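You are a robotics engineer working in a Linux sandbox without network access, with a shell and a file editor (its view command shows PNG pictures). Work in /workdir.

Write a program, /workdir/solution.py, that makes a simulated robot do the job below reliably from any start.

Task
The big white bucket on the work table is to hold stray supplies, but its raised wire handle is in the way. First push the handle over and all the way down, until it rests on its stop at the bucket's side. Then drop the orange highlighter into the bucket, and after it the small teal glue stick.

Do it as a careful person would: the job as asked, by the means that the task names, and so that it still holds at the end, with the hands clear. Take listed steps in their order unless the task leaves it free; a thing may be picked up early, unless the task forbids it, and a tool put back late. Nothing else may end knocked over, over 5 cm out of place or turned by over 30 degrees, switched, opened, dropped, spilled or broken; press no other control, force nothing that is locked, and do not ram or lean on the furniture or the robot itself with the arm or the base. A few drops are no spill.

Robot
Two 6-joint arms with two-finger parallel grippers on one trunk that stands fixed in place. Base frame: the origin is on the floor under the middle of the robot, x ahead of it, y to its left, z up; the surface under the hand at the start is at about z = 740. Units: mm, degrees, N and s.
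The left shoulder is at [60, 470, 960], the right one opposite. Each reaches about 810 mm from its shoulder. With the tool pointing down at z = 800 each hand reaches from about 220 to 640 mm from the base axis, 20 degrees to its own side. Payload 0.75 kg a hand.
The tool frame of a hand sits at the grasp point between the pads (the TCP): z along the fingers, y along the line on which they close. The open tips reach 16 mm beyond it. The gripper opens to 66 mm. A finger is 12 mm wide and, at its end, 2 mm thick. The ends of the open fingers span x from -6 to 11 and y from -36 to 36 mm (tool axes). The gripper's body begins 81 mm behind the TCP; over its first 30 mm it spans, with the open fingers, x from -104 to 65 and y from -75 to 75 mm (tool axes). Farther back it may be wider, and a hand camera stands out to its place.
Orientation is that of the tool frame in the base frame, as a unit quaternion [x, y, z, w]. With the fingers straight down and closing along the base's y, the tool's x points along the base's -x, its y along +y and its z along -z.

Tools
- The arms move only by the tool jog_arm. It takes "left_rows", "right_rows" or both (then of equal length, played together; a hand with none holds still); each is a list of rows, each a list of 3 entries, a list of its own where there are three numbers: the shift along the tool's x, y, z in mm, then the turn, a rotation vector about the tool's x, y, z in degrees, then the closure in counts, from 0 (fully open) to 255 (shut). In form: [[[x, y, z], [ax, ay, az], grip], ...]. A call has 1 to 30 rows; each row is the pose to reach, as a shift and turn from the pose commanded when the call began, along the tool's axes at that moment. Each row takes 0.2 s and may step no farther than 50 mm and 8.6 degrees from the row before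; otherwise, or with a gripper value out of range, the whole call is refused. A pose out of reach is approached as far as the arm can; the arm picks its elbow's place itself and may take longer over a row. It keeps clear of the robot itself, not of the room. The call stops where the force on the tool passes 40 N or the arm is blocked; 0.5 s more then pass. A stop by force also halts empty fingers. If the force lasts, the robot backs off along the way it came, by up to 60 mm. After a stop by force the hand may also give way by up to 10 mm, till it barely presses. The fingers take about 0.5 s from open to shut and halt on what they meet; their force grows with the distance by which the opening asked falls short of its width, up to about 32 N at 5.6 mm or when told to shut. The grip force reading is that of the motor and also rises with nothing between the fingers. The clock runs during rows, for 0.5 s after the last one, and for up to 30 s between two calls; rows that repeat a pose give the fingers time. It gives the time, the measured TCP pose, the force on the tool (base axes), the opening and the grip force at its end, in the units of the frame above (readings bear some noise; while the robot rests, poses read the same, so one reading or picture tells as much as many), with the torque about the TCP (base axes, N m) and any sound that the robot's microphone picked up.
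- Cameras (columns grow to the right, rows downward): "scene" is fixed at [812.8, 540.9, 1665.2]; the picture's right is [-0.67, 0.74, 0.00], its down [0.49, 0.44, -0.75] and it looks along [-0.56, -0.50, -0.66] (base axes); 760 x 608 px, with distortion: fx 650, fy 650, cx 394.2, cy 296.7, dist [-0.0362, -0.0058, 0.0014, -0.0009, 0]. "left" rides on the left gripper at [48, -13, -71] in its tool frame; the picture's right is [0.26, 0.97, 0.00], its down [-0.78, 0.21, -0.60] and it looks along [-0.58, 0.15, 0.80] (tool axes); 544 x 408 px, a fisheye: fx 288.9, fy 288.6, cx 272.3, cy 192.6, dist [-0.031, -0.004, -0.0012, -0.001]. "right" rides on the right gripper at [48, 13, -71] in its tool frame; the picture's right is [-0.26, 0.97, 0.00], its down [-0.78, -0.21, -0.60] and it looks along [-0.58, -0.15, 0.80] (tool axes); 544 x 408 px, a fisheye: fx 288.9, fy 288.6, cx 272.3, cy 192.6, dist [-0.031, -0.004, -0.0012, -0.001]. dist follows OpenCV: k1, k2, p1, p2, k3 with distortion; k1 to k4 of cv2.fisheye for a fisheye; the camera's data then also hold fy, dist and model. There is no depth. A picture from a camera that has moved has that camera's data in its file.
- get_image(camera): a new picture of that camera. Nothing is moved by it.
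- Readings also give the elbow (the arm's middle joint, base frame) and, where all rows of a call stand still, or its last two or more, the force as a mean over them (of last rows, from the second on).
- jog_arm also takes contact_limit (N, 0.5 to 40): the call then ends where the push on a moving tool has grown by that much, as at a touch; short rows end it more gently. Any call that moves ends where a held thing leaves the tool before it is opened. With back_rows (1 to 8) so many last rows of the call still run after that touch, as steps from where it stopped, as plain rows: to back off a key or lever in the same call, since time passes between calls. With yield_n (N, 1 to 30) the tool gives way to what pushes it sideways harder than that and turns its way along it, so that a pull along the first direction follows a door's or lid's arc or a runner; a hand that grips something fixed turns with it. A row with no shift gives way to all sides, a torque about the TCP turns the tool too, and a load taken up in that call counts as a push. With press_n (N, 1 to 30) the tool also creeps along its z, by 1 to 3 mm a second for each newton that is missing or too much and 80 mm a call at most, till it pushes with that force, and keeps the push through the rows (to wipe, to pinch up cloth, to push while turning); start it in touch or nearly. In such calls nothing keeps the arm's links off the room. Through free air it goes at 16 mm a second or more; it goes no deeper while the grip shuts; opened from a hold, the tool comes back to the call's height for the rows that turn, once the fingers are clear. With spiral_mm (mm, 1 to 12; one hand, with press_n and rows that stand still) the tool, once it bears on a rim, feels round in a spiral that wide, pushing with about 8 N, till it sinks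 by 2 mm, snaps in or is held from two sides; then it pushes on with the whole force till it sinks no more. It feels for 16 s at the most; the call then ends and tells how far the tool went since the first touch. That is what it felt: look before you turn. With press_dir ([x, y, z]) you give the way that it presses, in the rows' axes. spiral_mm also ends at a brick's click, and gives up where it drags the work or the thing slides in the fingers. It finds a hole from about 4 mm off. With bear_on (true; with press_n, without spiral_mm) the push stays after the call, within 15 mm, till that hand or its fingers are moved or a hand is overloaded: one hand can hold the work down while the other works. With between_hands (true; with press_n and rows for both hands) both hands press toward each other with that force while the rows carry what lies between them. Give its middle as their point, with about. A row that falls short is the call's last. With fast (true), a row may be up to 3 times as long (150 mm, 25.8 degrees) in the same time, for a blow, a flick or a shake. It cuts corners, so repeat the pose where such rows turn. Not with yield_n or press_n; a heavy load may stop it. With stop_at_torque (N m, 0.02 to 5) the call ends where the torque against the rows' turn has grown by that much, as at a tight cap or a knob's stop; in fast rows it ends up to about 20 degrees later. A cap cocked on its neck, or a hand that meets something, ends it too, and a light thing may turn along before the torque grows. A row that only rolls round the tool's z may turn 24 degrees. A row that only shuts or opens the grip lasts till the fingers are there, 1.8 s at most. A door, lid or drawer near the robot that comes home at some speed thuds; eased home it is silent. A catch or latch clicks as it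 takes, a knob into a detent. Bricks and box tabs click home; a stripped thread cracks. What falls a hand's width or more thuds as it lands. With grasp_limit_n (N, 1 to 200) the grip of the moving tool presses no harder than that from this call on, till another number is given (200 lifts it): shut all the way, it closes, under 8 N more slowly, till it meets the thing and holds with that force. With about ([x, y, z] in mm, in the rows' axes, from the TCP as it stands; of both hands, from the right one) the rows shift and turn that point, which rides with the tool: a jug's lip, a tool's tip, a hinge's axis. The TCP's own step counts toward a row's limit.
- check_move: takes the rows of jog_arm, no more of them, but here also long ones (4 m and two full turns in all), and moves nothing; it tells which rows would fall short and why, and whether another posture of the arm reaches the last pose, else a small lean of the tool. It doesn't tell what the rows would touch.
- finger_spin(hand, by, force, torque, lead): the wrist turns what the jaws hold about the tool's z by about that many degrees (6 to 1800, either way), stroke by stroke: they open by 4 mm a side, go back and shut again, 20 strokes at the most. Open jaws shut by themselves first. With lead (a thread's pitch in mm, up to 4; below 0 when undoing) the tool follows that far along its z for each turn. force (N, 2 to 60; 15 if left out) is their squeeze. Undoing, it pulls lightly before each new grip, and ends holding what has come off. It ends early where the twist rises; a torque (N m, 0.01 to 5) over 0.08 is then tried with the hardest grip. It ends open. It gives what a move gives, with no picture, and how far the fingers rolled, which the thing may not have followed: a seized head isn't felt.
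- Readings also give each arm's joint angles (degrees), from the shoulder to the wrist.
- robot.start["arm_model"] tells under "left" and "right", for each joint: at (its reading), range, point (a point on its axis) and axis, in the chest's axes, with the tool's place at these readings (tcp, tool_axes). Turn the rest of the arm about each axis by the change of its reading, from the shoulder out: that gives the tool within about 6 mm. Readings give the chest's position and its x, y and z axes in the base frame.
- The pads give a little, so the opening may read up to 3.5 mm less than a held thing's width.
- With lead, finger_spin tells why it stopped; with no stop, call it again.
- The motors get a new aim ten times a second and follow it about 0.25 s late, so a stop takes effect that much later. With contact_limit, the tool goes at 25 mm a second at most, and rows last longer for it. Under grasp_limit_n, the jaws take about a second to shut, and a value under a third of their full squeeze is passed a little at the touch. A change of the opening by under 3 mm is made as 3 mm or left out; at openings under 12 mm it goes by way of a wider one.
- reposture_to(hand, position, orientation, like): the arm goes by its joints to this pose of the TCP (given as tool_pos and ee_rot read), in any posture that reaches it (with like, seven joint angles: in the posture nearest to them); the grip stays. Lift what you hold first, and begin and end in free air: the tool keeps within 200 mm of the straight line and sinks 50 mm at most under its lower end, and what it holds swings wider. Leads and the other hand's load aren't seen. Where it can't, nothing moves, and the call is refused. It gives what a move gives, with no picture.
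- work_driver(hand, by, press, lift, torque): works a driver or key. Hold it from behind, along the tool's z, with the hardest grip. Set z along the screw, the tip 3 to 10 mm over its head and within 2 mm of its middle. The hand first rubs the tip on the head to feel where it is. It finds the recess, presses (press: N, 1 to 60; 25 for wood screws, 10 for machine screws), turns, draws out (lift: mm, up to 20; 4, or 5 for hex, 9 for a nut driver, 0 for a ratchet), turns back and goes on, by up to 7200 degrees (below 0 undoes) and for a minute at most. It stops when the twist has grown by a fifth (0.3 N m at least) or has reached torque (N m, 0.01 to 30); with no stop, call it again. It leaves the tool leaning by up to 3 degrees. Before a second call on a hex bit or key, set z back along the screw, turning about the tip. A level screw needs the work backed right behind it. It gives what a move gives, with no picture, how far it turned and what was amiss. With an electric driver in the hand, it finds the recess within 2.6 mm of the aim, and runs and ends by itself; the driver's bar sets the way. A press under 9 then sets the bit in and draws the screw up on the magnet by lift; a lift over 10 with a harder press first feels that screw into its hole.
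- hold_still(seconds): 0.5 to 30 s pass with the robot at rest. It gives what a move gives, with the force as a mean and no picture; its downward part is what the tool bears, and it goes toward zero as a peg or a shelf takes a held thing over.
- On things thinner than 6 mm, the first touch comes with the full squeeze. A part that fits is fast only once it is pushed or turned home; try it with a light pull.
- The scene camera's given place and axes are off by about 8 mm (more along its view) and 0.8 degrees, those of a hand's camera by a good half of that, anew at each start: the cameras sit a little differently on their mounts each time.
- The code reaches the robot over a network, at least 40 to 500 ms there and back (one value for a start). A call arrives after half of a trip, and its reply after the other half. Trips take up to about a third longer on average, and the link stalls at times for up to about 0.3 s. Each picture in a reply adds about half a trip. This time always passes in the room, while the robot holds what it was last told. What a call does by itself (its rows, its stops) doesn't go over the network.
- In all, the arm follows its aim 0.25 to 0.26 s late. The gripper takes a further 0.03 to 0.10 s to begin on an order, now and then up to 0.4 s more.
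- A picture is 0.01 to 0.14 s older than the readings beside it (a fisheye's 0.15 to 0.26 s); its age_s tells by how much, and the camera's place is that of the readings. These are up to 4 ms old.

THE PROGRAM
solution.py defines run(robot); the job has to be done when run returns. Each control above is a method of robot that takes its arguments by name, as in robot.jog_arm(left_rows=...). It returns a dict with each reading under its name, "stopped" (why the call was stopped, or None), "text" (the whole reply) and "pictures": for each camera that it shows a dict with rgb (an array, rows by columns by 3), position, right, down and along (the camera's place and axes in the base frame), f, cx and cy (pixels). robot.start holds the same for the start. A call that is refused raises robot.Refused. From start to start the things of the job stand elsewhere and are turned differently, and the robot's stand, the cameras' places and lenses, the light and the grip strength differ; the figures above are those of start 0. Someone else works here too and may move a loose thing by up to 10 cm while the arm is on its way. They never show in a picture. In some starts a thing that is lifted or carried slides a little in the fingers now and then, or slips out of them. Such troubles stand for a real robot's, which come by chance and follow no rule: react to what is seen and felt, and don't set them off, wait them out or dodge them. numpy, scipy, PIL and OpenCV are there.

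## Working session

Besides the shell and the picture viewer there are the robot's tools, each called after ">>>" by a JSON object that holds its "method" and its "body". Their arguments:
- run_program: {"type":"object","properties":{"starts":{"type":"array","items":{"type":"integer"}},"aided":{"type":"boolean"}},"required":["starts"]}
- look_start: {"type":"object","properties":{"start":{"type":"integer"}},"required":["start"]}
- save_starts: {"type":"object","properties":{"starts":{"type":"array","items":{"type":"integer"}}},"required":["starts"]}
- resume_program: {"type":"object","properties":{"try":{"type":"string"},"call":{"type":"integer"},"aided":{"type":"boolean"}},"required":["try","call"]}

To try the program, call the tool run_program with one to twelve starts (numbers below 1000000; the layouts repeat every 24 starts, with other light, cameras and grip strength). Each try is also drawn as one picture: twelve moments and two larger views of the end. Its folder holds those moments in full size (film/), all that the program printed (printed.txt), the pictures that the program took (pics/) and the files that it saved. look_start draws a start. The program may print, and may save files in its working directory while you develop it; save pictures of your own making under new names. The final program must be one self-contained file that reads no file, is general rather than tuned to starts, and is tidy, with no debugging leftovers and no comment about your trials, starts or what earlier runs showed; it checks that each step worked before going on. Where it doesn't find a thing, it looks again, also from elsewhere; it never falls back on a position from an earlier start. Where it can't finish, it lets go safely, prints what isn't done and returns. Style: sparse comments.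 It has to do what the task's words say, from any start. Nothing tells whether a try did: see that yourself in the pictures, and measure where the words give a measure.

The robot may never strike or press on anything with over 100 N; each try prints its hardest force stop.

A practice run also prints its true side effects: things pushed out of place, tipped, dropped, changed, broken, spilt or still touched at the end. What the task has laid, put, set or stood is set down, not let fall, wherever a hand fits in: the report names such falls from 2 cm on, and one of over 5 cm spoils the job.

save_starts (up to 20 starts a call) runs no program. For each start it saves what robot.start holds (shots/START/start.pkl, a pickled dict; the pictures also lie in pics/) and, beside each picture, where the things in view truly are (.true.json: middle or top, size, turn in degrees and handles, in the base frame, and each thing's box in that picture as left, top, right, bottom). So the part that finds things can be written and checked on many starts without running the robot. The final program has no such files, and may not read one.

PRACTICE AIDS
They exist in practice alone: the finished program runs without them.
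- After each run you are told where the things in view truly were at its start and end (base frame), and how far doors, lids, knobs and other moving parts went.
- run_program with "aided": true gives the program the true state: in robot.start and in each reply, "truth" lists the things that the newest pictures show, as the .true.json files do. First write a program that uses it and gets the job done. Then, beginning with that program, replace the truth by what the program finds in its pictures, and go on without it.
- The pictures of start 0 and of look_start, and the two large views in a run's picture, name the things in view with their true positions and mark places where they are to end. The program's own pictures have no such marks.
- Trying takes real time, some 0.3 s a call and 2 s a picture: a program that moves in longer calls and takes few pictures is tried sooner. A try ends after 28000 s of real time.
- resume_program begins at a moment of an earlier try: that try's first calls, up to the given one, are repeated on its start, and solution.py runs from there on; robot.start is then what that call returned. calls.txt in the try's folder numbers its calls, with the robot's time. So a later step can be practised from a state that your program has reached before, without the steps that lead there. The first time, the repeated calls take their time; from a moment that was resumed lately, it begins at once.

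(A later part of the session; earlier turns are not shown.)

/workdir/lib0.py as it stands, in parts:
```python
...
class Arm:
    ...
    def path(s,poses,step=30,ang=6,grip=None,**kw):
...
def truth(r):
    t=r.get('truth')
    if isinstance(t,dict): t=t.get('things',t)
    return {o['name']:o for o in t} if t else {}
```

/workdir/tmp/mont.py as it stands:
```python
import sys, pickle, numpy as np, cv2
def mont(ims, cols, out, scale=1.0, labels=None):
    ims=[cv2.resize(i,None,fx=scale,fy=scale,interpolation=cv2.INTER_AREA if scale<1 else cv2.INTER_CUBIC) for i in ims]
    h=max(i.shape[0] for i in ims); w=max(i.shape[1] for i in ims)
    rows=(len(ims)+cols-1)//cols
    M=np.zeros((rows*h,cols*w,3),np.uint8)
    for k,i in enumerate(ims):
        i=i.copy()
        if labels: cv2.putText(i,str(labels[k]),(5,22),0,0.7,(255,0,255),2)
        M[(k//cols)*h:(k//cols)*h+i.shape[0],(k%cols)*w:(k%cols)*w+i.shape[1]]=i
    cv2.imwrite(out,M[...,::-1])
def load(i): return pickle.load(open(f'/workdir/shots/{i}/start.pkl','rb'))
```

```bash
cd /workdir; ls runs/003_start22 runs/003_start22/*/; cut -c1-260 runs/003_start22/printed.txt | head -60; cat runs/003_start22/calls.txt | cut -c1-200
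```

```text
runs/003_start22:
calls.txt
film
film.png
pics
printed.txt
solution.py

runs/003_start22/film/:
00_0s.png
01_6s.png
02_6s.png
03_7s.png
04_10s.png
05_11s.png
06_11s.png
07_13s.png
08_14s.png
09_16s.png
10_17s.png
11_17s.png

runs/003_start22/pics/:
000_left.json
000_left.png
000_right.json
000_right.png
000_scene.json
000_scene.png
005_scene.json
005_scene.png
007_scene.json
007_scene.png
009_scene.json
009_scene.png
011_scene.json
011_scene.png
013_scene.json
013_scene.png
015_scene.json
015_scene.png
017_scene.json
017_scene.png
018_right.json
018_right.png
020_scene.json
020_scene.png
{'lower bucket bail': {'name': 'lower bucket bail', 'centre': [394.0, -181.0, 1086.0], 'moves': 'turns', 'axis': [-0.21, 0.98, 0.0], 'pivot': [394.0, -181.0, 958.0], 'now': 120.0, 'shut_open': [0.0, 120.0]}, 'highlighter': {'name': 'highlighter', 'centre': [21
t 1.6 cmd [ 433.1 -172.6 1168. ] err [-42.  -15.6   6.9] [ 0.3 -0.1 -0.2] F [-17.1, -14.5, -18.6] w 0.0
clock: 1.6
left_tool_pos: [300.5, 470.3, 1191.6]
left_ee_rot: [0.0, 1.0, -0.001, -0.003]
left_contact_force: [0.2, -0.2, 1.9]
left_ft_torque: [0.03, 0.05, 0.0]
left_width: 66.1
left_gripper_force: 0.2
left_joint angles: [-0.1, -16.8, 0.0, 81.8, 0.1, 115.5, -0.2]
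left_elbow: [30.0, 469.8, 1263.9]
right_tool_pos: [391.1, -188.2, 1174.9]
right_ee_rot: [0.002, 1.0, 0.003, 0.001]
right_contact_force: [-17.1, -14.5, -18.6]
right_ft_torque: [0.16, -0.34, -0.07]
right_width: 0.0
right_gripper_force: 22.5
right_joint angles: [40.3, 27.1, 0.0, 27.3, 0.2, 125.3, 40.6]
right_elbow: [205.0, -347.1, 1200.1]
right hand out of reach, approached as far as the arm can: row 5 (row 5: joint 5 at its end (1 is at the shoulder); short by 15.0 mm and 0.0 degrees)
right joints allow a turn about the tool's z of: [130.0, -210.0]
chest position: [-0.3, -0.0, 959.8]
chest axes: [[1.0, 0.0, 0.0], [0.0, 1.0, 0.0], [0.0, 0.0, 1.0]] dict_keys(['stopped', 'text', 'clock', 'left_tool_pos', 'left_ee_rot', 'left_contact_force', 'left_ft_torque', 'left_width', 'left_gripper_force', 'left_joint angles', 'left_elbow', 'right_tool_po
STOP stopped in row 3 (right hand): the force on the tool passed its limit at 40 N (the readings are from after the stop); the commanded pose is now the measured one
t 3.2 cmd [ 386.1 -188.7 1120.9] err [0. 0. 0.] [0. 0. 0.] F [-14.2, -11.6, -11.7] w 0.0
t 5.8 cmd [ 413.6 -176.8 1083. ] err [-8.6 -4.9 39.5] [ 3.6 -3.7 -0.2] F [-24.6, -18.4, 14.3] w 0.0
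-20 {'name': 'lower bucket bail', 'centre': [405.0, -176.0, 1089.0], 'moves': 'turns', 'axis': [-0.22, 0.98, -0.01], 'pivot': [401.0, -178.0, 961.0], 'now': 120.0, 'shut_open': [0.0, 120.0]} {'name': 'gesso bucket', 'centre': [398.0, -179.0, 872.0], 'size': [2
STOP stopped in row 3 (right hand): the force on the tool passed its limit at 40 N (the readings are from after the stop); the commanded pose is now the measured one
t 7.2 cmd [ 402.7 -182.2 1122.1] err [0. 0. 0.] [0. 0. 0.] F [-5.6, -4.5, -3.4] w 0.3
-10 {'name': 'lower bucket bail', 'centre': [403.0, -177.0, 1089.0], 'moves': 'turns', 'axis': [-0.22, 0.98, -0.01], 'pivot': [399.0, -179.0, 960.0], 'now': 120.0, 'shut_open': [0.0, 120.0]} {'name': 'gesso bucket', 'centre': [397.0, -180.0, 871.0], 'size': [2
t 9.8 cmd [ 394. -181. 1083.] err [ 2.2 -0.5  6.9] [ 0.6 -0.8  0.2] F [3.6, 3.3, 7.7] w 0.0
0 {'name': 'lower bucket bail', 'centre': [287.0, -205.0, 894.0], 'moves': 'turns', 'axis': [-0.22, 0.98, 0.0], 'pivot': [395.0, -181.0, 958.0], 'now': -0.0, 'shut_open': [0.0, 120.0]} {'name': 'gesso bucket', 'centre': [395.0, -181.0, 869.0], 'size': [230.0, 
t 11.2 cmd [ 384.2 -183.1 1083. ] err [ 6.   1.4 -8.5] [-0.7  0.7  0.1] F [16.7, 13.9, 8.9] w 0.0
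10 {'name': 'lower bucket bail', 'centre': [287.0, -205.0, 894.0], 'moves': 'turns', 'axis': [-0.22, 0.98, 0.0], 'pivot': [395.0, -181.0, 958.0], 'now': -0.0, 'shut_open': [0.0, 120.0]} {'name': 'gesso bucket', 'centre': [395.0, -181.0, 869.0], 'size': [230.0,
t 12.7 cmd [ 374.4 -185.2 1083. ] err [ 5.4  1.7 -7.6] [-0.7  0.7  0.1] F [16.4, 13.2, 8.6] w 0.0
20 {'name': 'lower bucket bail', 'centre': [287.0, -205.0, 894.0], 'moves': 'turns', 'axis': [-0.22, 0.98, 0.0], 'pivot': [395.0, -181.0, 958.0], 'now': -0.0, 'shut_open': [0.0, 120.0]} {'name': 'gesso bucket', 'centre': [395.0, -181.0, 869.0], 'size': [230.0,
t 14.1 cmd [ 359.8 -188.3 1083. ] err [ 5.1  1.4 -6.5] [-0.6  0.6  0.2] F [14.5, 12.6, 8.0] w 0.0
35 {'name': 'lower bucket bail', 'centre': [287.0, -205.0, 894.0], 'moves': 'turns', 'axis': [-0.22, 0.98, 0.0], 'pivot': [395.0, -181.0, 958.0], 'now': -0.0, 'shut_open': [0.0, 120.0]} {'name': 'gesso bucket', 'centre': [395.0, -181.0, 869.0], 'size': [230.0,
t 15.5 cmd [ 345.1 -191.5 1083. ] err [ 4.1  1.6 -6.6] [-0.6  0.6  0.2] F [13.0, 13.4, 7.6] w 0.0
50 {'name': 'lower bucket bail', 'centre': [287.0, -205.0, 894.0], 'moves': 'turns', 'axis': [-0.22, 0.98, 0.0], 'pivot': [395.0, -181.0, 958.0], 'now': -0.0, 'shut_open': [0.0, 120.0]} {'name': 'gesso bucket', 'centre': [395.0, -181.0, 869.0], 'size': [230.0,
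taken dict_keys(['stopped', 'text', 'taken', 'truth', 'pictures'])
t 17.1 cmd [ 354.9 -189.4 1158. ] err [-1.5  0.3  1.2] [ 0.5 -0.6  0.1] F [-13.6, -12.1, -14.1] w 0.0
50 {'name': 'lower bucket bail', 'centre': [287.0, -205.0, 894.0], 'moves': 'turns', 'axis': [-0.22, 0.98, 0.0], 'pivot': [395.0, -181.0, 958.0], 'now': -0.0, 'shut_open': [0.0, 120.0]} {'name': 'gesso bucket', 'centre': [395.0, -181.0, 869.0], 'size': [230.0,
1 1.6 s jog_arm
2 3.2 s jog_arm
3 5.8 s jog_arm
4 6.0 s get_image
5 7.2 s jog_arm
6 7.3 s get_image
7 9.8 s jog_arm
8 9.9 s get_image
9 11.2 s jog_arm
10 11.3 s get_image
11 12.7 s jog_arm
12 12.8 s get_image
13 14.1 s jog_arm
14 14.2 s get_image
15 15.5 s jog_arm
16 15.6 s get_image
17 15.8 s get_image
18 17.1 s jog_arm
19 17.2 s get_image
```

View /workdir/runs/003_start22/film.png

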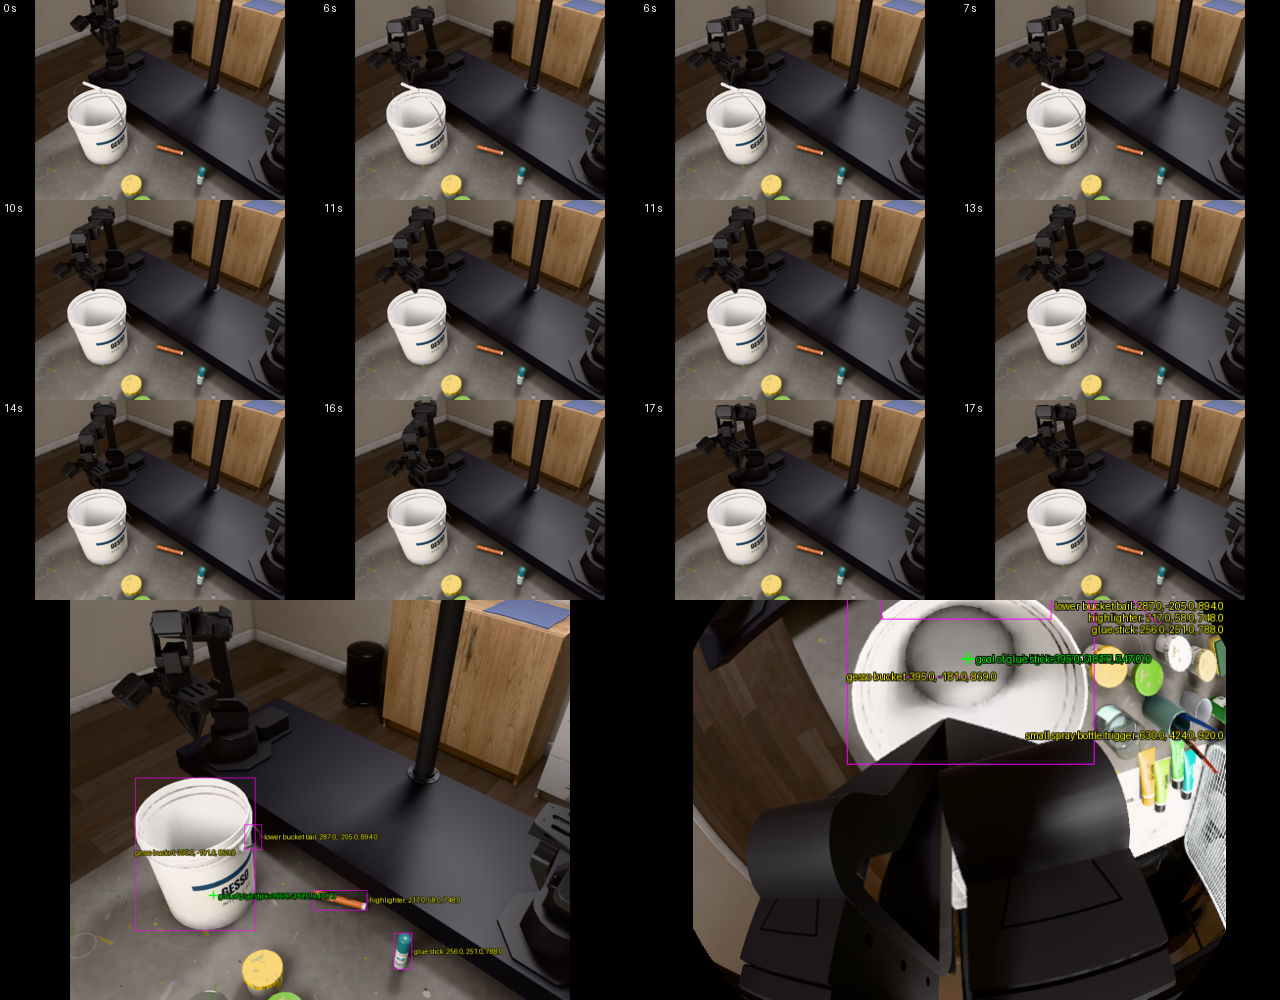

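```bash
cd /workdir; mkdir -p src; cat > src/kin.py <<'E'
import numpy as np
from scipy.spatial.transform import Rotation as Rot
UP=np.array([0,0,1.])
def unit(v):
    v=np.asarray(v,float); return v/np.linalg.norm(v)
def rot(axis,deg): return Rot.from_rotvec(unit(axis)*np.radians(deg)).as_matrix()
def frame(z,x):
    z=unit(z); x=np.asarray(x,float); x=unit(x-z*(x@z)); return np.column_stack([x,np.cross(z,x),z])
class Kin:
    def __init__(s,start,side):
        m=start['arm_model'][side]; P=np.array(m['point'])+np.array(start['chest position'])
        tcp=np.array(m['tcp'])+start['chest position']
        s.sh=P[1]; s.l1=np.linalg.norm(P[3]-P[1]); s.l2=np.linalg.norm(P[5]-P[3]); s.l3=np.linalg.norm(tcp-P[5])
        out=unit((P[5]-P[1])*[1,1,0]); u=P[3]-P[1]
        s.bend=np.degrees(np.arctan2(u@out,u[2]))-m['at'][1]
        s.rng=np.array(m['range'])[[0,1,3,4,5,6]]
    def ik(s,p,R):
        w=p-R[:,2]*s.l3-s.sh; r=np.hypot(w[0],w[1]); d=np.linalg.norm(w)
        if d>s.l1+s.l2: return None
        az=np.degrees(np.arctan2(w[1],w[0]))
        a=np.degrees(np.arctan2(r,w[2])-np.arccos((s.l1**2+d*d-s.l2**2)/(2*s.l1*d)))
        e=180-np.degrees(np.arccos((s.l1**2+s.l2**2-d*d)/(2*s.l1*s.l2)))
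        F=rot(UP,az)@rot([0,1,0],a+e)
        M=F.T@R
        return np.array([az,a-s.bend,e+s.bend,*Rot.from_matrix(M).as_euler('ZYZ',degrees=True)])
    def aim(s,p,pitch,roll=0):
        out=unit((p-s.sh)*[1,1,0]); t=np.radians(pitch)
        return frame(out*np.sin(t)-UP*np.cos(t),-out*np.cos(t)-UP*np.sin(t))@rot(UP,roll)
E
cd tmp; python3 -c "
import sys; sys.path.insert(0,'../src')
from kin import *; from mont import *
for i in [0,7,18]:
  s=load(i)
  for side in ['left','right']:
    k=Kin(s,side); print(k.sh,k.l1,k.l2,k.l3,k.bend)
    print(s[side+'_joint angles'],k.ik(np.array(s[side+'_tool_pos']),Rot.from_quat(s[side+'_ee_rot']).as_matrix()).round(1))
"
cd ..; cat lib0.py src/kin.py > solution.py; cat >> solution.py <<'E'
def run(robot):
    T=truth(robot.start) or truth(robot.get_image(camera='scene'))
    b=T['lower bucket bail']; c=np.array(b['pivot']); ax=unit(b['axis']); Z=np.array([0,0,1.])
    d=np.cross(Z,ax)
    A=Arm(robot,'right'); K=Kin(robot.start,'right')
    R=K.aim(c,35)
    print(K.ik(c-d*55+Z*180,R),K.ik(c-d*55+Z*115,R),K.ik(c+d*55+Z*115,R))
    r=A.path([(np.array([*A.p[:2],1190]),K.aim(A.p,35)),(c-d*55+Z*200,R)],grip=255)
    A.path([(c-d*55+Z*120,R)])
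    for k in [-20,-12,-4,4,12,20,30,45]:
        r=A.path([(c+d*k+Z*120,R)],step=4)
        r=robot.get_image(camera='scene'); T=truth(r)
        print(k,T['lower bucket bail']['now'],T['gesso bucket']['centre'],T['gesso bucket']['tilt'])
        if T['lower bucket bail']['now']<5: break
    A.path([(c+d*40+Z*200,R)])
E
```

```text
[ 60.1 470.  960. ] 305.81473149604807 300.0748739898094 199.70763630868004 11.225003945058905
[0.1, -16.9, 0.0, 82.3, -0.1, 115.1, 0.1] [-1.000e-01 -1.700e+01  8.240e+01  1.000e-01  1.151e+02 -1.000e-01]
[  60.1 -470.   960. ] 305.8743205958944 300.04031395797466 199.71286888931323 11.214279643470212
[49.4, 8.2, 0.0, 53.0, 0.0, 119.5, 49.2] [ 49.4   8.1  53.1  -0.  119.3  49.3]
[ 60. 470. 960.] 305.8287592755135 299.9989499981626 199.8060559642777 11.229584133378694
[59.7, 20.7, 0.0, 34.2, 0.2, 125.5, 59.7] [-59.7  20.8  34.   -0.2 125.6 -59.8]
[  60. -470.  960.] 305.8098755763129 299.97503229435614 199.80202701674472 11.224688733697134
[-0.1, -19.3, 0.0, 90.7, 0.0, 108.9, 0.1] [-1.000e-01 -1.930e+01  9.070e+01  0.000e+00  1.089e+02  2.000e-01]
[ 59.9 470.2 960. ] 305.8649702074431 299.94201106213836 199.80325322676802 11.23003313545477
[-0.1, -16.8, 0.0, 82.0, 0.1, 115.2, -0.1] [ 1.000e-01 -1.680e+01  8.200e+01 -1.000e-01  1.152e+02  0.000e+00]
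[  59.9 -469.8  960. ] 305.9023700463925 299.9516461031677 199.7745229001935 11.23553639763422
[-48.0, -11.0, 0.0, 77.3, 0.0, 115.3, -48.0] [-4.810e+01 -1.090e+01  7.720e+01  1.000e-01  1.154e+02 -4.800e+01]
```

>>> {"method": "run_program", "body": {"starts": [0,4,8,11,13,19], "aided": true}}

```text
start 0: the program ran to its end; ended at 11 s after 5 calls; force stops 0; side effects: none; picture: runs/004_start0/film.png
truly, at the start (base frame, mm): lower bucket bail middle [494.0, -226.0, 1086.0], turned to 120.0 degrees (shut 0.0, open 120.0); highlighter middle [387.0, 173.0, 748.0], turned 169.0 degrees; gesso bucket middle [494.0, -226.0, 869.0], turned -145.0 degrees; glue stick middle [385.0, 270.0, 788.0], turned 166.0 degrees
truly, at the end (base frame, mm): lower bucket bail middle [431.0, -135.0, 894.0], turned to -0.0 degrees (shut 0.0, open 120.0); highlighter middle [387.0, 173.0, 748.0], turned 169.0 degrees; gesso bucket middle [494.0, -226.0, 869.0], turned -145.0 degrees; glue stick middle [385.0, 270.0, 788.0], turned 166.0 degrees
truly, parts that move: lower bucket bail turns from 0 (shut) to 120 (open) degrees: 120 at the start, -0 to 120 on the way, -0 at the end; softbox switch turns from -9 (shut) to 9 (open) degrees: 9 at the start, 9 to 9 on the way, 9 at the end
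[21.32854613  7.21815806 72.9152894   5.05824135 65.21604333 -8.71057443] [ 21.32854613   6.41697833  86.43157359   5.78643141  52.55712009
 -10.11115039] [37.59200221  4.42637203 89.00399742 -5.98872874 52.00078407 10.46138443]
t 4.7 cmd [ 525.4 -271.2 1158. ] err [-4.8 -1.8 -1.5] [0.1 0.5 0.3] F [-15.5, -5.9, -11.0] w 0.0
t 6.0 cmd [ 525.4 -271.2 1078. ] err [ 2.1 -0.8 -6. ] [-0.2  1.  -0.3] F [15.8, 4.9, 6.6] w 0.0
t 8.6 cmd [ 505.4 -242.4 1078. ] err [  2.8  -0.4 -10.9] [-0.2  1.4 -0.2] F [18.2, 8.5, 6.5] w 0.0
-20 -0.0 [494.0, -226.0, 869.0] 0
t 10.5 cmd [ 471.2 -193.2 1158. ] err [ 0.7 -0.6 -8.5] [-0.1  0.9 -0. ] F [-7.1, -5.2, -10.8] w 0.0

start 4: the program ran to its end; ended at 15 s after 13 calls; force stops 0; side effects: none; picture: runs/004_start4/film.png
truly, at the start (base frame, mm): lower bucket bail middle [456.0, -195.0, 1086.0], turned to 120.0 degrees (shut 0.0, open 120.0); highlighter middle [296.0, 211.0, 748.0], turned -79.0 degrees; gesso bucket middle [456.0, -195.0, 869.0], turned 115.0 degrees; glue stick middle [354.0, 87.0, 788.0], turned -147.0 degrees
truly, at the end (base frame, mm): lower bucket bail middle [556.0, -148.0, 894.0], turned to -0.0 degrees (shut 0.0, open 120.0); highlighter middle [296.0, 211.0, 748.0], turned -79.0 degrees; gesso bucket middle [456.0, -195.0, 869.0], turned 115.0 degrees; glue stick middle [354.0, 87.0, 788.0], turned -147.0 degrees
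truly, parts that move: lower bucket bail turns from 0 (shut) to 120 (open) degrees: 120 at the start, -0 to 120 on the way, -0 at the end
[36.4037592  -8.29476742 91.39409591 -1.05063337 61.91538317  1.81865773] [ 36.4037592   -8.43890779 103.98565608  -1.21954918  49.47037338
   2.11658502] [33.58716343 12.28915699 78.46563752  0.84832268 54.254092   -1.47898733]
t 3.7 cmd [ 406.4 -218.7 1158. ] err [-5.1 -2.7 -2.9] [0.  0.2 0.5] F [-9.7, -6.0, -7.7] w 0.0
t 5.0 cmd [ 406.4 -218.7 1078. ] err [-0.3 -0.2  0.6] [0.2 0.1 0.2] F [5.3, 3.2, 6.5] w 0.0
t 7.5 cmd [ 438.  -203.6 1078. ] err [-2.5 -0.4 -0.8] [ 0.3 -0.2  0.1] F [-11.3, -7.2, -6.5] w 0.0
-20 120.0 [456.0, -195.0, 869.0] 0
t 9.0 cmd [ 445.2 -200.2 1078. ] err [-3.3 -0.4 -0.8] [ 0.3 -0.2  0.1] F [-13.1, -6.6, -7.4] w 0.0
-12 120.0 [456.0, -195.0, 869.0] 0
t 10.6 cmd [ 452.4 -196.7 1078. ] err [-3.4 -0.4  0.3] [ 0.3 -0.2  0.1] F [-12.2, -6.7, -8.0] w 0.0
-4 117.9 [456.0, -195.0, 869.0] 0
t 12.1 cmd [ 459.6 -193.3 1078. ] err [-3.4  0.3  0.1] [ 0.3 -0.2  0.1] F [-12.3, -7.0, -8.4] w 0.0
4 82.7 [456.0, -195.0, 869.0] 0
t 13.7 cmd [ 466.8 -189.8 1078. ] err [-3.1 -1.1  1.1] [ 0.3 -0.2  0.1] F [-13.3, -7.8, -7.9] w 0.0
12 -0.0 [456.0, -195.0, 869.0] 0
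t 15.3 cmd [ 492.1 -177.8 1158. ] err [-3.  -0.5 -0.5] [ 0.3 -0.1 -0.1] F [-14.6, -8.4, -11.9] w 0.0

start 8: the program ran to its end; ended at 13 s after 11 calls; force stops 0; side effects: none; picture: runs/004_start8/film.png
truly, at the start (base frame, mm): lower bucket bail middle [535.0, -206.0, 1086.0], turned to 120.0 degrees (shut 0.0, open 120.0); highlighter middle [375.0, 60.0, 748.0], turned 121.0 degrees; gesso bucket middle [535.0, -206.0, 869.0], turned 158.0 degrees; glue stick middle [450.0, 203.0, 788.0], turned -175.0 degrees
truly, at the end (base frame, mm): lower bucket bail middle [576.0, -103.0, 894.0], turned to -0.0 degrees (shut 0.0, open 120.0); highlighter middle [375.0, 60.0, 748.0], turned 121.0 degrees; gesso bucket middle [535.0, -206.0, 869.0], turned 158.0 degrees; glue stick middle [450.0, 203.0, 788.0], turned -175.0 degrees
truly, parts that move: lower bucket bail turns from 0 (shut) to 120 (open) degrees: 120 at the start, -0 to 120 on the way, -0 at the end; softbox switch turns from -9 (shut) to 9 (open) degrees: 9 at the start, 9 to 9 on the way, 9 at the end
[23.90232979  6.2827363  74.13716317  3.2628597  64.72475003 -5.61524145] [23.90232979  5.54821932 87.54990444  3.74130789 52.06989974 -6.52269024] [33.27230215 23.39670342 61.8403096  -2.79850604 59.86579303  4.8661124 ]
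t 4.4 cmd [ 514.7 -257.1 1158. ] err [-3.7 -1.2  2. ] [0.5 0.1 0.6] F [-16.9, -6.6, -12.8] w 0.0
t 5.6 cmd [ 514.7 -257.1 1078. ] err [ 1.5 -0.6 -9.4] [-0.1  1.4  0.4] F [16.3, 8.3, 6.1] w 0.0
t 8.0 cmd [ 527.6 -224.6 1078. ] err [-1.3 -3.1  1.4] [ 0.5 -0.   0.3] F [-15.8, -9.4, -9.5] w 0.0
-20 120.0 [535.0, -206.0, 869.0] 0
t 9.4 cmd [ 530.6 -217.1 1078. ] err [-1.6 -3.2  0.5] [ 0.5 -0.   0.3] F [-16.5, -9.3, -8.7] w 0.0
-12 117.9 [535.0, -206.0, 869.0] 0
t 10.8 cmd [ 533.5 -209.7 1078. ] err [-1.2 -2.6  1.1] [ 0.5 -0.   0.3] F [-15.8, -10.4, -9.2] w 0.0
-4 92.5 [535.0, -206.0, 869.0] 0
t 11.9 cmd [ 536.5 -202.3 1078. ] err [-1.8 -2.6  0.7] [0.5 0.1 0.2] F [-16.8, -10.0, -9.6] w 0.0
4 -0.0 [535.0, -206.0, 869.0] 0
t 13.3 cmd [ 549.8 -168.8 1158. ] err [-1.6 -1.1  0.7] [0.4 0.1 0.4] F [-21.2, -14.2, -16.8] w 0.0

start 11: the program ran to its end; ended at 13 s after 11 calls; force stops 0; side effects: none; picture: runs/004_start11/film.png
truly, at the start (base frame, mm): lower bucket bail middle [575.0, -206.0, 1086.0], turned to 120.0 degrees (shut 0.0, open 120.0); highlighter middle [363.0, -22.0, 748.0], turned 87.0 degrees; gesso bucket middle [575.0, -206.0, 869.0], turned 82.0 degrees; glue stick middle [451.0, 272.0, 788.0], turned -87.0 degrees
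truly, at the end (base frame, mm): lower bucket bail middle [685.0, -221.0, 894.0], turned to -0.0 degrees (shut 0.0, open 120.0); highlighter middle [363.0, -22.0, 748.0], turned 87.0 degrees; gesso bucket middle [575.0, -206.0, 869.0], turned 82.0 degrees; glue stick middle [451.0, 272.0, 788.0], turned -87.0 degrees; yellow paint pot lid middle [565.0, 70.0, 789.0], turned -90.0 degrees
truly, parts that move: lower bucket bail turns from 0 (shut) to 120 (open) degrees: 120 at the start, -0 to 120 on the way, -0 at the end
[31.46490088 13.33119281 64.44891586 -2.68661072 67.31902346  4.58103775] [31.46490088 11.94530784 78.91072762 -3.05433782 54.25929464  5.32964232] [23.57785052 33.73532028 44.67539247  2.22483563 66.65707208 -3.80163709]
t 4.4 cmd [ 520.5 -198.3 1158. ] err [-3.5 -0.6  1.4] [0.3 0.3 0.5] F [-18.8, -10.3, -13.9] w 0.0
t 5.6 cmd [ 520.5 -198.3 1078. ] err [  3.2   1.9 -12.4] [-0.6  1.5  0.1] F [19.6, 11.7, 6.0] w 0.0
t 8.0 cmd [ 555.2 -203.2 1078. ] err [-2.4 -0.3  0.5] [ 0.2  0.2 -0. ] F [-19.1, -9.0, -10.3] w 0.0
-20 120.0 [575.0, -206.0, 869.0] 0
t 9.2 cmd [ 563.1 -204.3 1078. ] err [-2.2 -1.   0.1] [ 0.2  0.2 -0. ] F [-18.8, -9.2, -9.2] w 0.0
-12 118.3 [575.0, -206.0, 869.0] 0
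t 10.3 cmd [ 571.  -205.4 1078. ] err [-2.5 -0.5  0.9] [ 0.2  0.2 -0. ] F [-20.8, -10.0, -10.6] w 0.0
-4 109.4 [575.0, -206.0, 869.0] 0
t 11.6 cmd [ 579.  -206.6 1078. ] err [-3.1 -0.8  0.3] [ 0.2  0.2 -0. ] F [-21.8, -9.8, -11.2] w 0.0
4 -0.0 [575.0, -206.0, 869.0] 0
t 13.0 cmd [ 614.6 -211.6 1158. ] err [ -5.5  -0.1 -13. ] [ 0.1  0.7 -0.1] F [-14.3, -5.2, -7.8] w 0.0

start 13: the program ran to its end; ended at 12 s after 11 calls; force stops 0; side effects: none; picture: runs/004_start13/film.png
truly, at the start (base frame, mm): lower bucket bail middle [455.0, -189.0, 1086.0], turned to 120.0 degrees (shut 0.0, open 120.0); highlighter middle [277.0, 81.0, 748.0], turned 118.0 degrees; gesso bucket middle [455.0, -189.0, 869.0], turned 63.0 degrees; glue stick middle [434.0, 335.0, 788.0], turned -93.0 degrees
truly, at the end (base frame, mm): lower bucket bail middle [554.0, -240.0, 894.0], turned to -0.0 degrees (shut 0.0, open 120.0); highlighter middle [277.0, 81.0, 748.0], turned 118.0 degrees; gesso bucket middle [455.0, -189.0, 869.0], turned 63.0 degrees; glue stick middle [434.0, 335.0, 788.0], turned -93.0 degrees
truly, parts that move: lower bucket bail turns from 0 (shut) to 120 (open) degrees: 120 at the start, -0 to 120 on the way, -0 at the end
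[43.46848282 -1.56365078 83.84611694 -5.17566539 63.07901931  8.9661583 ] [43.46848282 -1.88208957 96.65769381 -5.97093975 50.64417856 10.41232698] [28.36161446  7.62772723 84.78636327  5.06077939 52.8974224  -8.83892855]
t 3.6 cmd [ 406.1 -163.7 1158. ] err [-4.8 -2.7 -0.4] [-0.4  0.3  0.4] F [-10.4, -10.0, -9.9] w 0.0
t 4.8 cmd [ 406.1 -163.7 1078. ] err [-0.1  0.2 -2.3] [-0.5  0.4  0. ] F [8.8, 8.6, 6.6] w 0.0
t 7.2 cmd [ 437.2 -179.8 1078. ] err [-3.  -2.1  0.5] [-0.1  0.  -0. ] F [-11.6, -7.5, -6.5] w 0.0
-20 120.0 [455.0, -189.0, 869.0] 0
t 8.4 cmd [ 444.3 -183.5 1078. ] err [-3.2 -2.2  0. ] [-0.1  0.  -0. ] F [-13.0, -8.0, -7.5] w 0.0
-12 118.4 [455.0, -189.0, 869.0] 0
t 9.6 cmd [ 451.4 -187.2 1078. ] err [-3.4 -2.1  0.4] [0.  0.1 0. ] F [-13.6, -8.6, -7.6] w 0.0
-4 108.2 [455.0, -189.0, 869.0] 0
t 10.8 cmd [ 458.6 -190.8 1078. ] err [-2.5 -1.7  0.2] [ 0.1 -0.  -0.1] F [-14.4, -7.8, -8.5] w 0.0
4 -0.0 [455.0, -189.0, 869.0] 0
t 12.1 cmd [ 490.5 -207.4 1158. ] err [-3.4 -2.5  0. ] [ 0.3 -0.1 -0.1] F [-15.5, -7.6, -12.4] w 0.0

start 19: the program ran to its end; ended at 15 s after 9 calls; force stops 0; side effects: none; picture: runs/004_start19/film.png
truly, at the start (base frame, mm): lower bucket bail middle [580.0, -154.0, 1086.0], turned to 120.0 degrees (shut 0.0, open 120.0); highlighter middle [411.0, 81.0, 748.0], turned -118.0 degrees; gesso bucket middle [580.0, -154.0, 869.0], turned 81.0 degrees; glue stick middle [343.0, 172.0, 788.0], turned 6.0 degrees
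truly, at the end (base frame, mm): lower bucket bail middle [689.0, -171.0, 894.0], turned to -0.0 degrees (shut 0.0, open 120.0); highlighter middle [411.0, 81.0, 748.0], turned -118.0 degrees; gesso bucket middle [579.0, -154.0, 869.0], turned 81.0 degrees; glue stick middle [343.0, 172.0, 788.0], turned 6.0 degrees; yellow paint pot lid middle [565.0, 70.0, 789.0], turned -90.0 degrees; rinsing jar middle [700.0, 80.0, 790.0], turned 0.0 degrees; yellow paint pot middle [565.0, 70.0, 766.0], turned -90.0 degrees; small brush middle [690.0, 183.0, 855.0], turned -10.0 degrees
truly, parts that move: lower bucket bail turns from 0 (shut) to 120 (open) degrees: 120 at the start, -0 to 120 on the way, -0 at the end
[35.752479   21.45955176 52.22588019 -2.70062786 71.4156202   4.52183156] [35.752479   18.86159564 68.83627653 -3.03811872 57.42051359  5.29758841] [27.521662   47.50278733 19.34755113  2.20500145 78.21629212 -3.53613563]
t 4.5 cmd [ 525.6 -145.8 1158. ] err [-3.8 -1.4 -0.6] [0.3 0.1 0.3] F [-18.9, -13.2, -15.8] w 0.0
t 6.1 cmd [ 525.6 -145.8 1078. ] err [  1.4   1.2 -14.5] [-0.7  1.6  0. ] F [20.4, 14.0, 7.2] w 0.0
t 8.8 cmd [ 560.2 -151.  1078. ] err [-2.8 -0.4 -0.2] [0.3 0.2 0.1] F [-20.0, -11.9, -10.6] w 0.0
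-20 120.0 [580.0, -154.0, 869.0] 0
t 10.8 cmd [ 568.1 -152.2 1078. ] err [-2.2  0.1  0.3] [ 0.2  0.3 -0.1] F [-20.2, -11.0, -9.2] w 0.0
-12 118.0 [580.0, -154.0, 869.0] 0
t 12.8 cmd [ 576.  -153.4 1078. ] err [-2.  -0.3  0. ] [ 0.3  0.2 -0. ] F [-22.6, -12.6, -11.1] w 0.0
-4 4.3 [580.0, -154.0, 869.0] 0
t 14.8 cmd [ 619.5 -160.  1158. ] err [-19.6   1.2 -37.5] [ 0.1  0.6 -0.1] F [-15.3, -7.0, -7.5] w 0.0
```

```bash
cd /workdir; cat > src/cam.py <<'E'
import numpy as np, cv2
class View:
    def __init__(s,pic):
        s.rgb=pic['rgb']; s.pos=np.array(pic['position'],float)
        u,_,vt=np.linalg.svd(np.column_stack([pic['right'],pic['down'],pic['along']])); s.R=u@vt
        s.K=np.array([[pic['f'],0,pic['cx']],[0,pic.get('fy',pic['f']),pic['cy']],[0,0,1]])
        s.dist=np.array(pic.get('dist',[0]*5),float); s.fish=pic.get('model')=='fisheye'
    def project(s,P):
        c=(np.asarray(P,float)-s.pos)@s.R; x,y,z=c[...,0],c[...,1],c[...,2]; k=s.dist
        if s.fish:
            r=np.hypot(x,y)+1e-9; t=np.minimum(np.arctan2(r,z),1.45); t2=t*t
            g=t*(1+t2*(k[0]+t2*(k[1]+t2*(k[2]+t2*k[3]))))/r; u,v=x*g,y*g
        else:
            z=np.maximum(z,1.); x,y=np.clip(x/z,-1.5,1.5),np.clip(y/z,-1.5,1.5); r=x*x+y*y; g=1+r*(k[0]+r*(k[1]+r*k[4]))
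            u=x*g+2*k[2]*x*y+k[3]*(r+2*x*x); v=y*g+k[2]*(r+2*y*y)+2*k[3]*x*y
        return np.stack([u*s.K[0,0]+s.K[0,2],v*s.K[1,1]+s.K[1,2]],-1)
    def rays(s,uv):
        uv=np.asarray(uv,float).reshape(-1,1,2)
        n=(cv2.fisheye.undistortPoints(uv,s.K,s.dist[:4]) if s.fish else cv2.undistortPoints(uv,s.K,s.dist)).reshape(-1,2)
        d=np.column_stack([n,np.ones(len(n))])@s.R.T
        return d/np.linalg.norm(d,axis=1,keepdims=True)
    def at_height(s,uv,z):
        d=s.rays(uv); return s.pos+d*((z-s.pos[2])/d[:,2:])
E
cd tmp; cat > camerr.py <<'E'
import sys; sys.path.insert(0,'../src')
from cam import *; from mont import *; import json
for c in ['scene','left','right']:
  out=[]
  for i in range(40):
    s=load(i); V=View(s['pictures'][c])
    T={o['name']:o for o in json.load(open(f'../shots/{i}/pics/000_{c}.true.json'))['things']}
    o=T.get('highlighter')
    if o and 'box' in o:
        b=o['box']; uv=[(b[0]+b[2])/2,(b[1]+b[3])/2]
        r=V.rays(uv)[0]; t=np.array(o['centre'])-V.pos; t/=np.linalg.norm(t)
        e=V.at_height(uv,748)[0]-o['centre']
        out.append(f"{i}:{np.degrees(np.arccos(r@t)):.1f}({e[0]:.0f},{e[1]:.0f})")
  print(c,' '.join(out))
E
python3 camerr.py; python3 -c "
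from mont import *
L=[1,2,5,7,16,18]
mont([load(i)['pictures'][c]['rgb'] for c in ['left','right'] for i in L],4,'z.png',0.9,L+L)"
```

```text
scene 0:0.8(16,1) 1:1.1(-11,21) 2:0.4(5,9) 3:0.6(13,-0) 4:0.9(9,17) 5:0.6(4,15) 6:0.7(13,-6) 7:1.0(17,16) 8:0.3(5,8) 9:1.0(-20,10) 10:1.2(-32,8) 11:0.2(-2,4) 12:0.3(4,4) 13:1.2(30,-10) 14:0.9(-21,-0) 15:0.6(13,-13) 16:0.5(1,-10) 17:0.4(7,9) 18:0.7(18,-1) 19:1.1(10,-22) 20:1.2(-26,-14) 21:1.1(-21,19) 22:0.4(-0,-7) 23:0.9(13,14) 24:0.3(4,6) 25:0.1(-4,-2) 26:0.5(-10,-4) 27:1.1(21,9) 28:1.6(19,29) 29:1.3(-22,-22) 30:0.4(-3,-11) 31:0.4(-3,-9) 32:1.1(-21,2) 33:0.5(-2,12) 34:0.7(17,14) 35:0.4(-3,-7) 36:0.5(7,-9) 37:0.7(-16,-3) 38:0.3(3,8) 39:0.8(-5,-17)
left 0:2.5(21,16) 1:0.7(1,-15) 2:0.3(-1,4) 3:5.3(45,-34) 4:3.3(-32,-6) 5:3.0(-27,-21) 6:1.4(-7,-15) 7:2.3(19,10) 8:2.2(-12,-27) 9:3.6(-3,-74) 10:2.9(-32,-15) 11:1.9(-4,31) 12:1.5(5,-18) 13:2.0(-1,-28) 14:0.1(-1,2) 15:3.1(-25,21) 16:2.9(12,36) 17:1.6(-13,-10) 18:1.1(2,-14) 19:1.6(7,19) 20:8.6(-46,-64) 21:1.7(-6,14) 22:5.4(17,70) 23:2.7(20,22) 24:2.4(20,16) 25:0.5(5,-10) 26:1.7(1,22) 27:5.4(47,-33) 28:4.3(-41,-16) 29:2.8(-22,-27) 30:1.8(-5,-23) 31:3.1(-18,28) 32:3.1(-19,-37) 33:3.0(6,-63) 34:3.6(-39,-15) 35:2.5(-5,41) 36:1.1(1,-14) 37:1.3(-4,-17) 38:0.6(5,8) 39:2.1(-13,20)
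right 0:3.5(-12,-44) 1:2.4(10,-21) 2:2.0(-27,-4) 3:4.6(-32,-81) 4:1.9(11,27) 5:0.2(-1,3) 6:1.2(8,-10) 7:0.9(3,19) 8:3.0(-27,15) 9:0.2(2,-1) 10:0.9(4,10) 11:2.2(17,15) 12:2.5(29,5) 13:0.2(0,-3) 14:4.2(-19,38) 15:0.1(1,-1) 16:1.4(8,-16) 17:3.8(10,-72) 18:1.5(1,-42) 19:2.8(29,-6) 20:1.1(4,-22) 21:4.0(-39,-59) 22:2.7(-18,-24) 23:1.6(2,-19) 24:3.4(67,49) 25:2.4(8,-24) 26:1.2(-13,-30) 27:4.0(-24,-75) 28:2.0(19,19) 29:1.0(4,-10) 30:1.9(12,-17) 31:1.1(8,22) 32:2.2(-10,55) 33:1.1(11,0) 34:2.2(17,16) 35:1.5(15,0) 36:2.4(30,-12) 37:0.9(1,-10) 38:2.5(-7,27) 39:1.0(-10,1)
```

View /workdir/tmp/z.png

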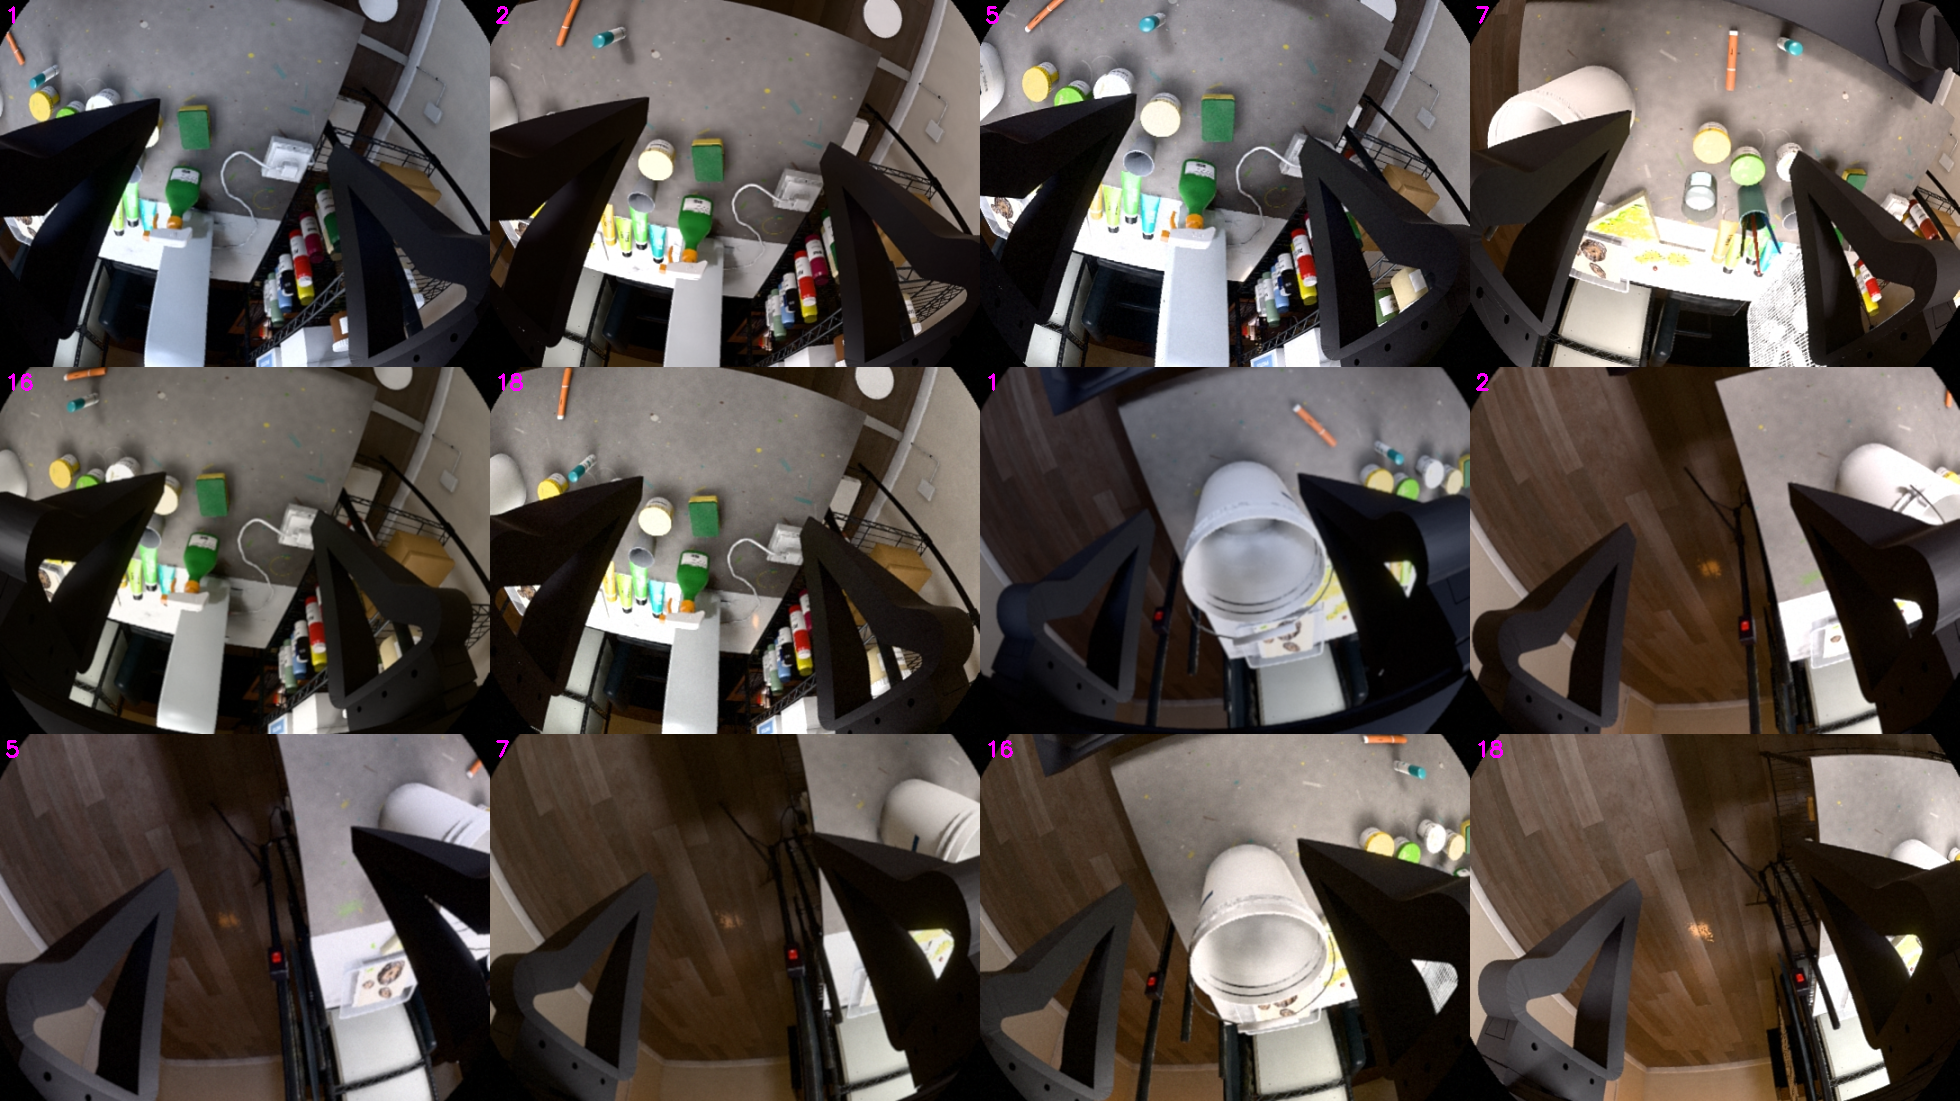

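```bash
cd /workdir
cd tmp; cat > fitb.py <<'E'
import sys; sys.path.insert(0,'../src')
from cam import *; from mont import *; import json
from scipy.optimize import minimize
from scipy.ndimage import map_coordinates
def truth(i):
    T={}
    for c in ['scene','left','right']:
        for o in json.load(open(f'/workdir/shots/{i}/pics/000_{c}.true.json'))['things']: T[o['name']]=o
    return T
if __name__=='__main__':
  ims=[]
  L=[0,7,22,23,4,13]
  for i in L:
    s=load(i); V=View(s['pictures']['scene']); T=truth(i)
    t={o['name']:o for o in json.load(open(f'../shots/{i}/pics/000_scene.true.json'))['things']}
    c=np.array(T['lower bucket bail']['pivot']); ax=np.array(T['lower bucket bail']['axis']); a0=np.arctan2(ax[1],ax[0])
    a=np.linspace(0,2*np.pi,200); circ=lambda c,r,z: np.column_stack([c[0]+r*np.cos(a),c[1]+r*np.sin(a),0*a+z])
    g=cv2.GaussianBlur(V.rgb.min(2).astype(np.float32),(0,0),0.8)
    def sc(x):
        cc=c[:2]+x[:2]
        A=V.project(circ(cc,106+x[2]-2,998)); B=V.project(circ(cc,106+x[2]+2,998))
        far=(np.cos(a)*(V.pos[0]-c[0])+np.sin(a)*(V.pos[1]-c[1]))<100
        return -np.clip(map_coordinates(g,A.T[::-1],order=1)-map_coordinates(g,B.T[::-1],order=1),-10,60)[far].mean()
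    best=min(((sc(np.array([x,y,r])),x,y,r) for x in range(-30,31,2) for y in range(-30,31,2) for r in (0,2,4)))
    r=minimize(sc,best[1:],method='Nelder-Mead'); print(i,r.x.round(1),r.fun)
    cc=c[:2]+r.x[:2]
    S=3; im=cv2.resize(V.rgb,None,fx=S,fy=S,interpolation=cv2.INTER_CUBIC)
    def dr(P,col):
        for u in V.project(P)[::2]: cv2.circle(im,tuple(((u+.5)*S-.5).round().astype(int)),1,col,-1)
    dr(circ(cc,108,998),(255,0,0)); dr(circ(cc,112,978),(0,200,0)); dr(circ(cc,92,745),(255,0,0))
    t=np.linspace(0,np.pi,80); dr(np.array([*cc,958])+np.outer(115*np.cos(t),ax)+np.outer(128*np.sin(t),[0,0,1]),(255,0,255))
    dr(np.array([*cc,1086])+np.outer(np.linspace(-40,40,20),ax),(0,0,255))
    u=V.project([*cc,920])*S; x,y=int(u[0]),int(u[1])
    ims.append(im[max(0,y-400):y+380,max(0,x-320):x+320])
    A,Z=np.meshgrid(np.radians(np.arange(-90,90,0.5))+a0,np.arange(1000,740,-1.)); R=92+(Z-740)*(106-92)/258
    uv=V.project(np.stack([cc[0]+R*np.cos(A),cc[1]+R*np.sin(A),Z],-1)).astype(np.float32)
    un=cv2.remap(V.rgb,uv[...,0],uv[...,1],cv2.INTER_LINEAR)
    if i in (0,7,22):
        b=un[:,:,0].astype(float); col=b[:,150:210].mean(1); z=np.argmin(col[55:100])+55
        row=b[z-2:z+3].mean(0); dark=np.where(row<(row.min()+np.median(b[z-16]))/2)[0]
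        print(' band z',1000-z,'az',(dark.min()-180)/2,(dark.max()-180)/2, un[z,170], un[z-15,170], (1000-np.where(col[55:200]<0.75*col[z-15])[0]-55))
  mont(ims,3,'z.png',0.9,L)
E
python3 fitb.py
```

```text
0 [15.2  8.3  6.8] -57.38430404663086
 band z 901 az -90.0 39.5 [206 208 210] [254 244 232] [900 899 898 897 896 895 894 893 892 891 890 889 888 887 886 885 870 869
 868 867 866 865 864 863 862 861 860 859 858 857 856 855 854 853 852 851
 850 849 848 847 846 845 844 843 842 841]
7 [14.  12.2  7. ] -57.71194076538086
 band z 939 az -70.0 9.5 [21 13  5] [116 106 105] [945 944 943 942 941 940 939 938 937 936 935 934 933 932 931 930 929 928
 927 926 925 924 923 922 921 920 919 918 917 916 915 914 913 912 911 910
 909 908 884 883 882 881 880 879 878 877 876 875 874 873 872 871 870 869
 868 867 866 865 864 863 862 861 854 853 852 851 850 849 848 847 846 845
 844 843 842 841 840 839 838 837 836 835 834 833 832 831 830 829 828 827
 826 825 824 823 822 821 820 819 818 817 816 815 814 813 805 804 803 802
 801]
22 [-4.1 -9.1  7. ] -55.85843276977539
 band z 928 az -3.5 89.5 [159 154 143] [159 155 147] [893 892 891 890 889 888 887 886 885 884 883 882 881 880 879 878 877 876
 863 862 861 860 859 858 857 856 855 854 853 852 851 850 849 848 847 846
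 845 844 843 842 841 840 839 838 837 836 835 834 833 832]
23 [10.7 18.8  5.7] -52.43230056762695
4 [ 8.3 26.6  1.9] -59.99191665649414
13 [ 22. -10.   4.] -60.0
```

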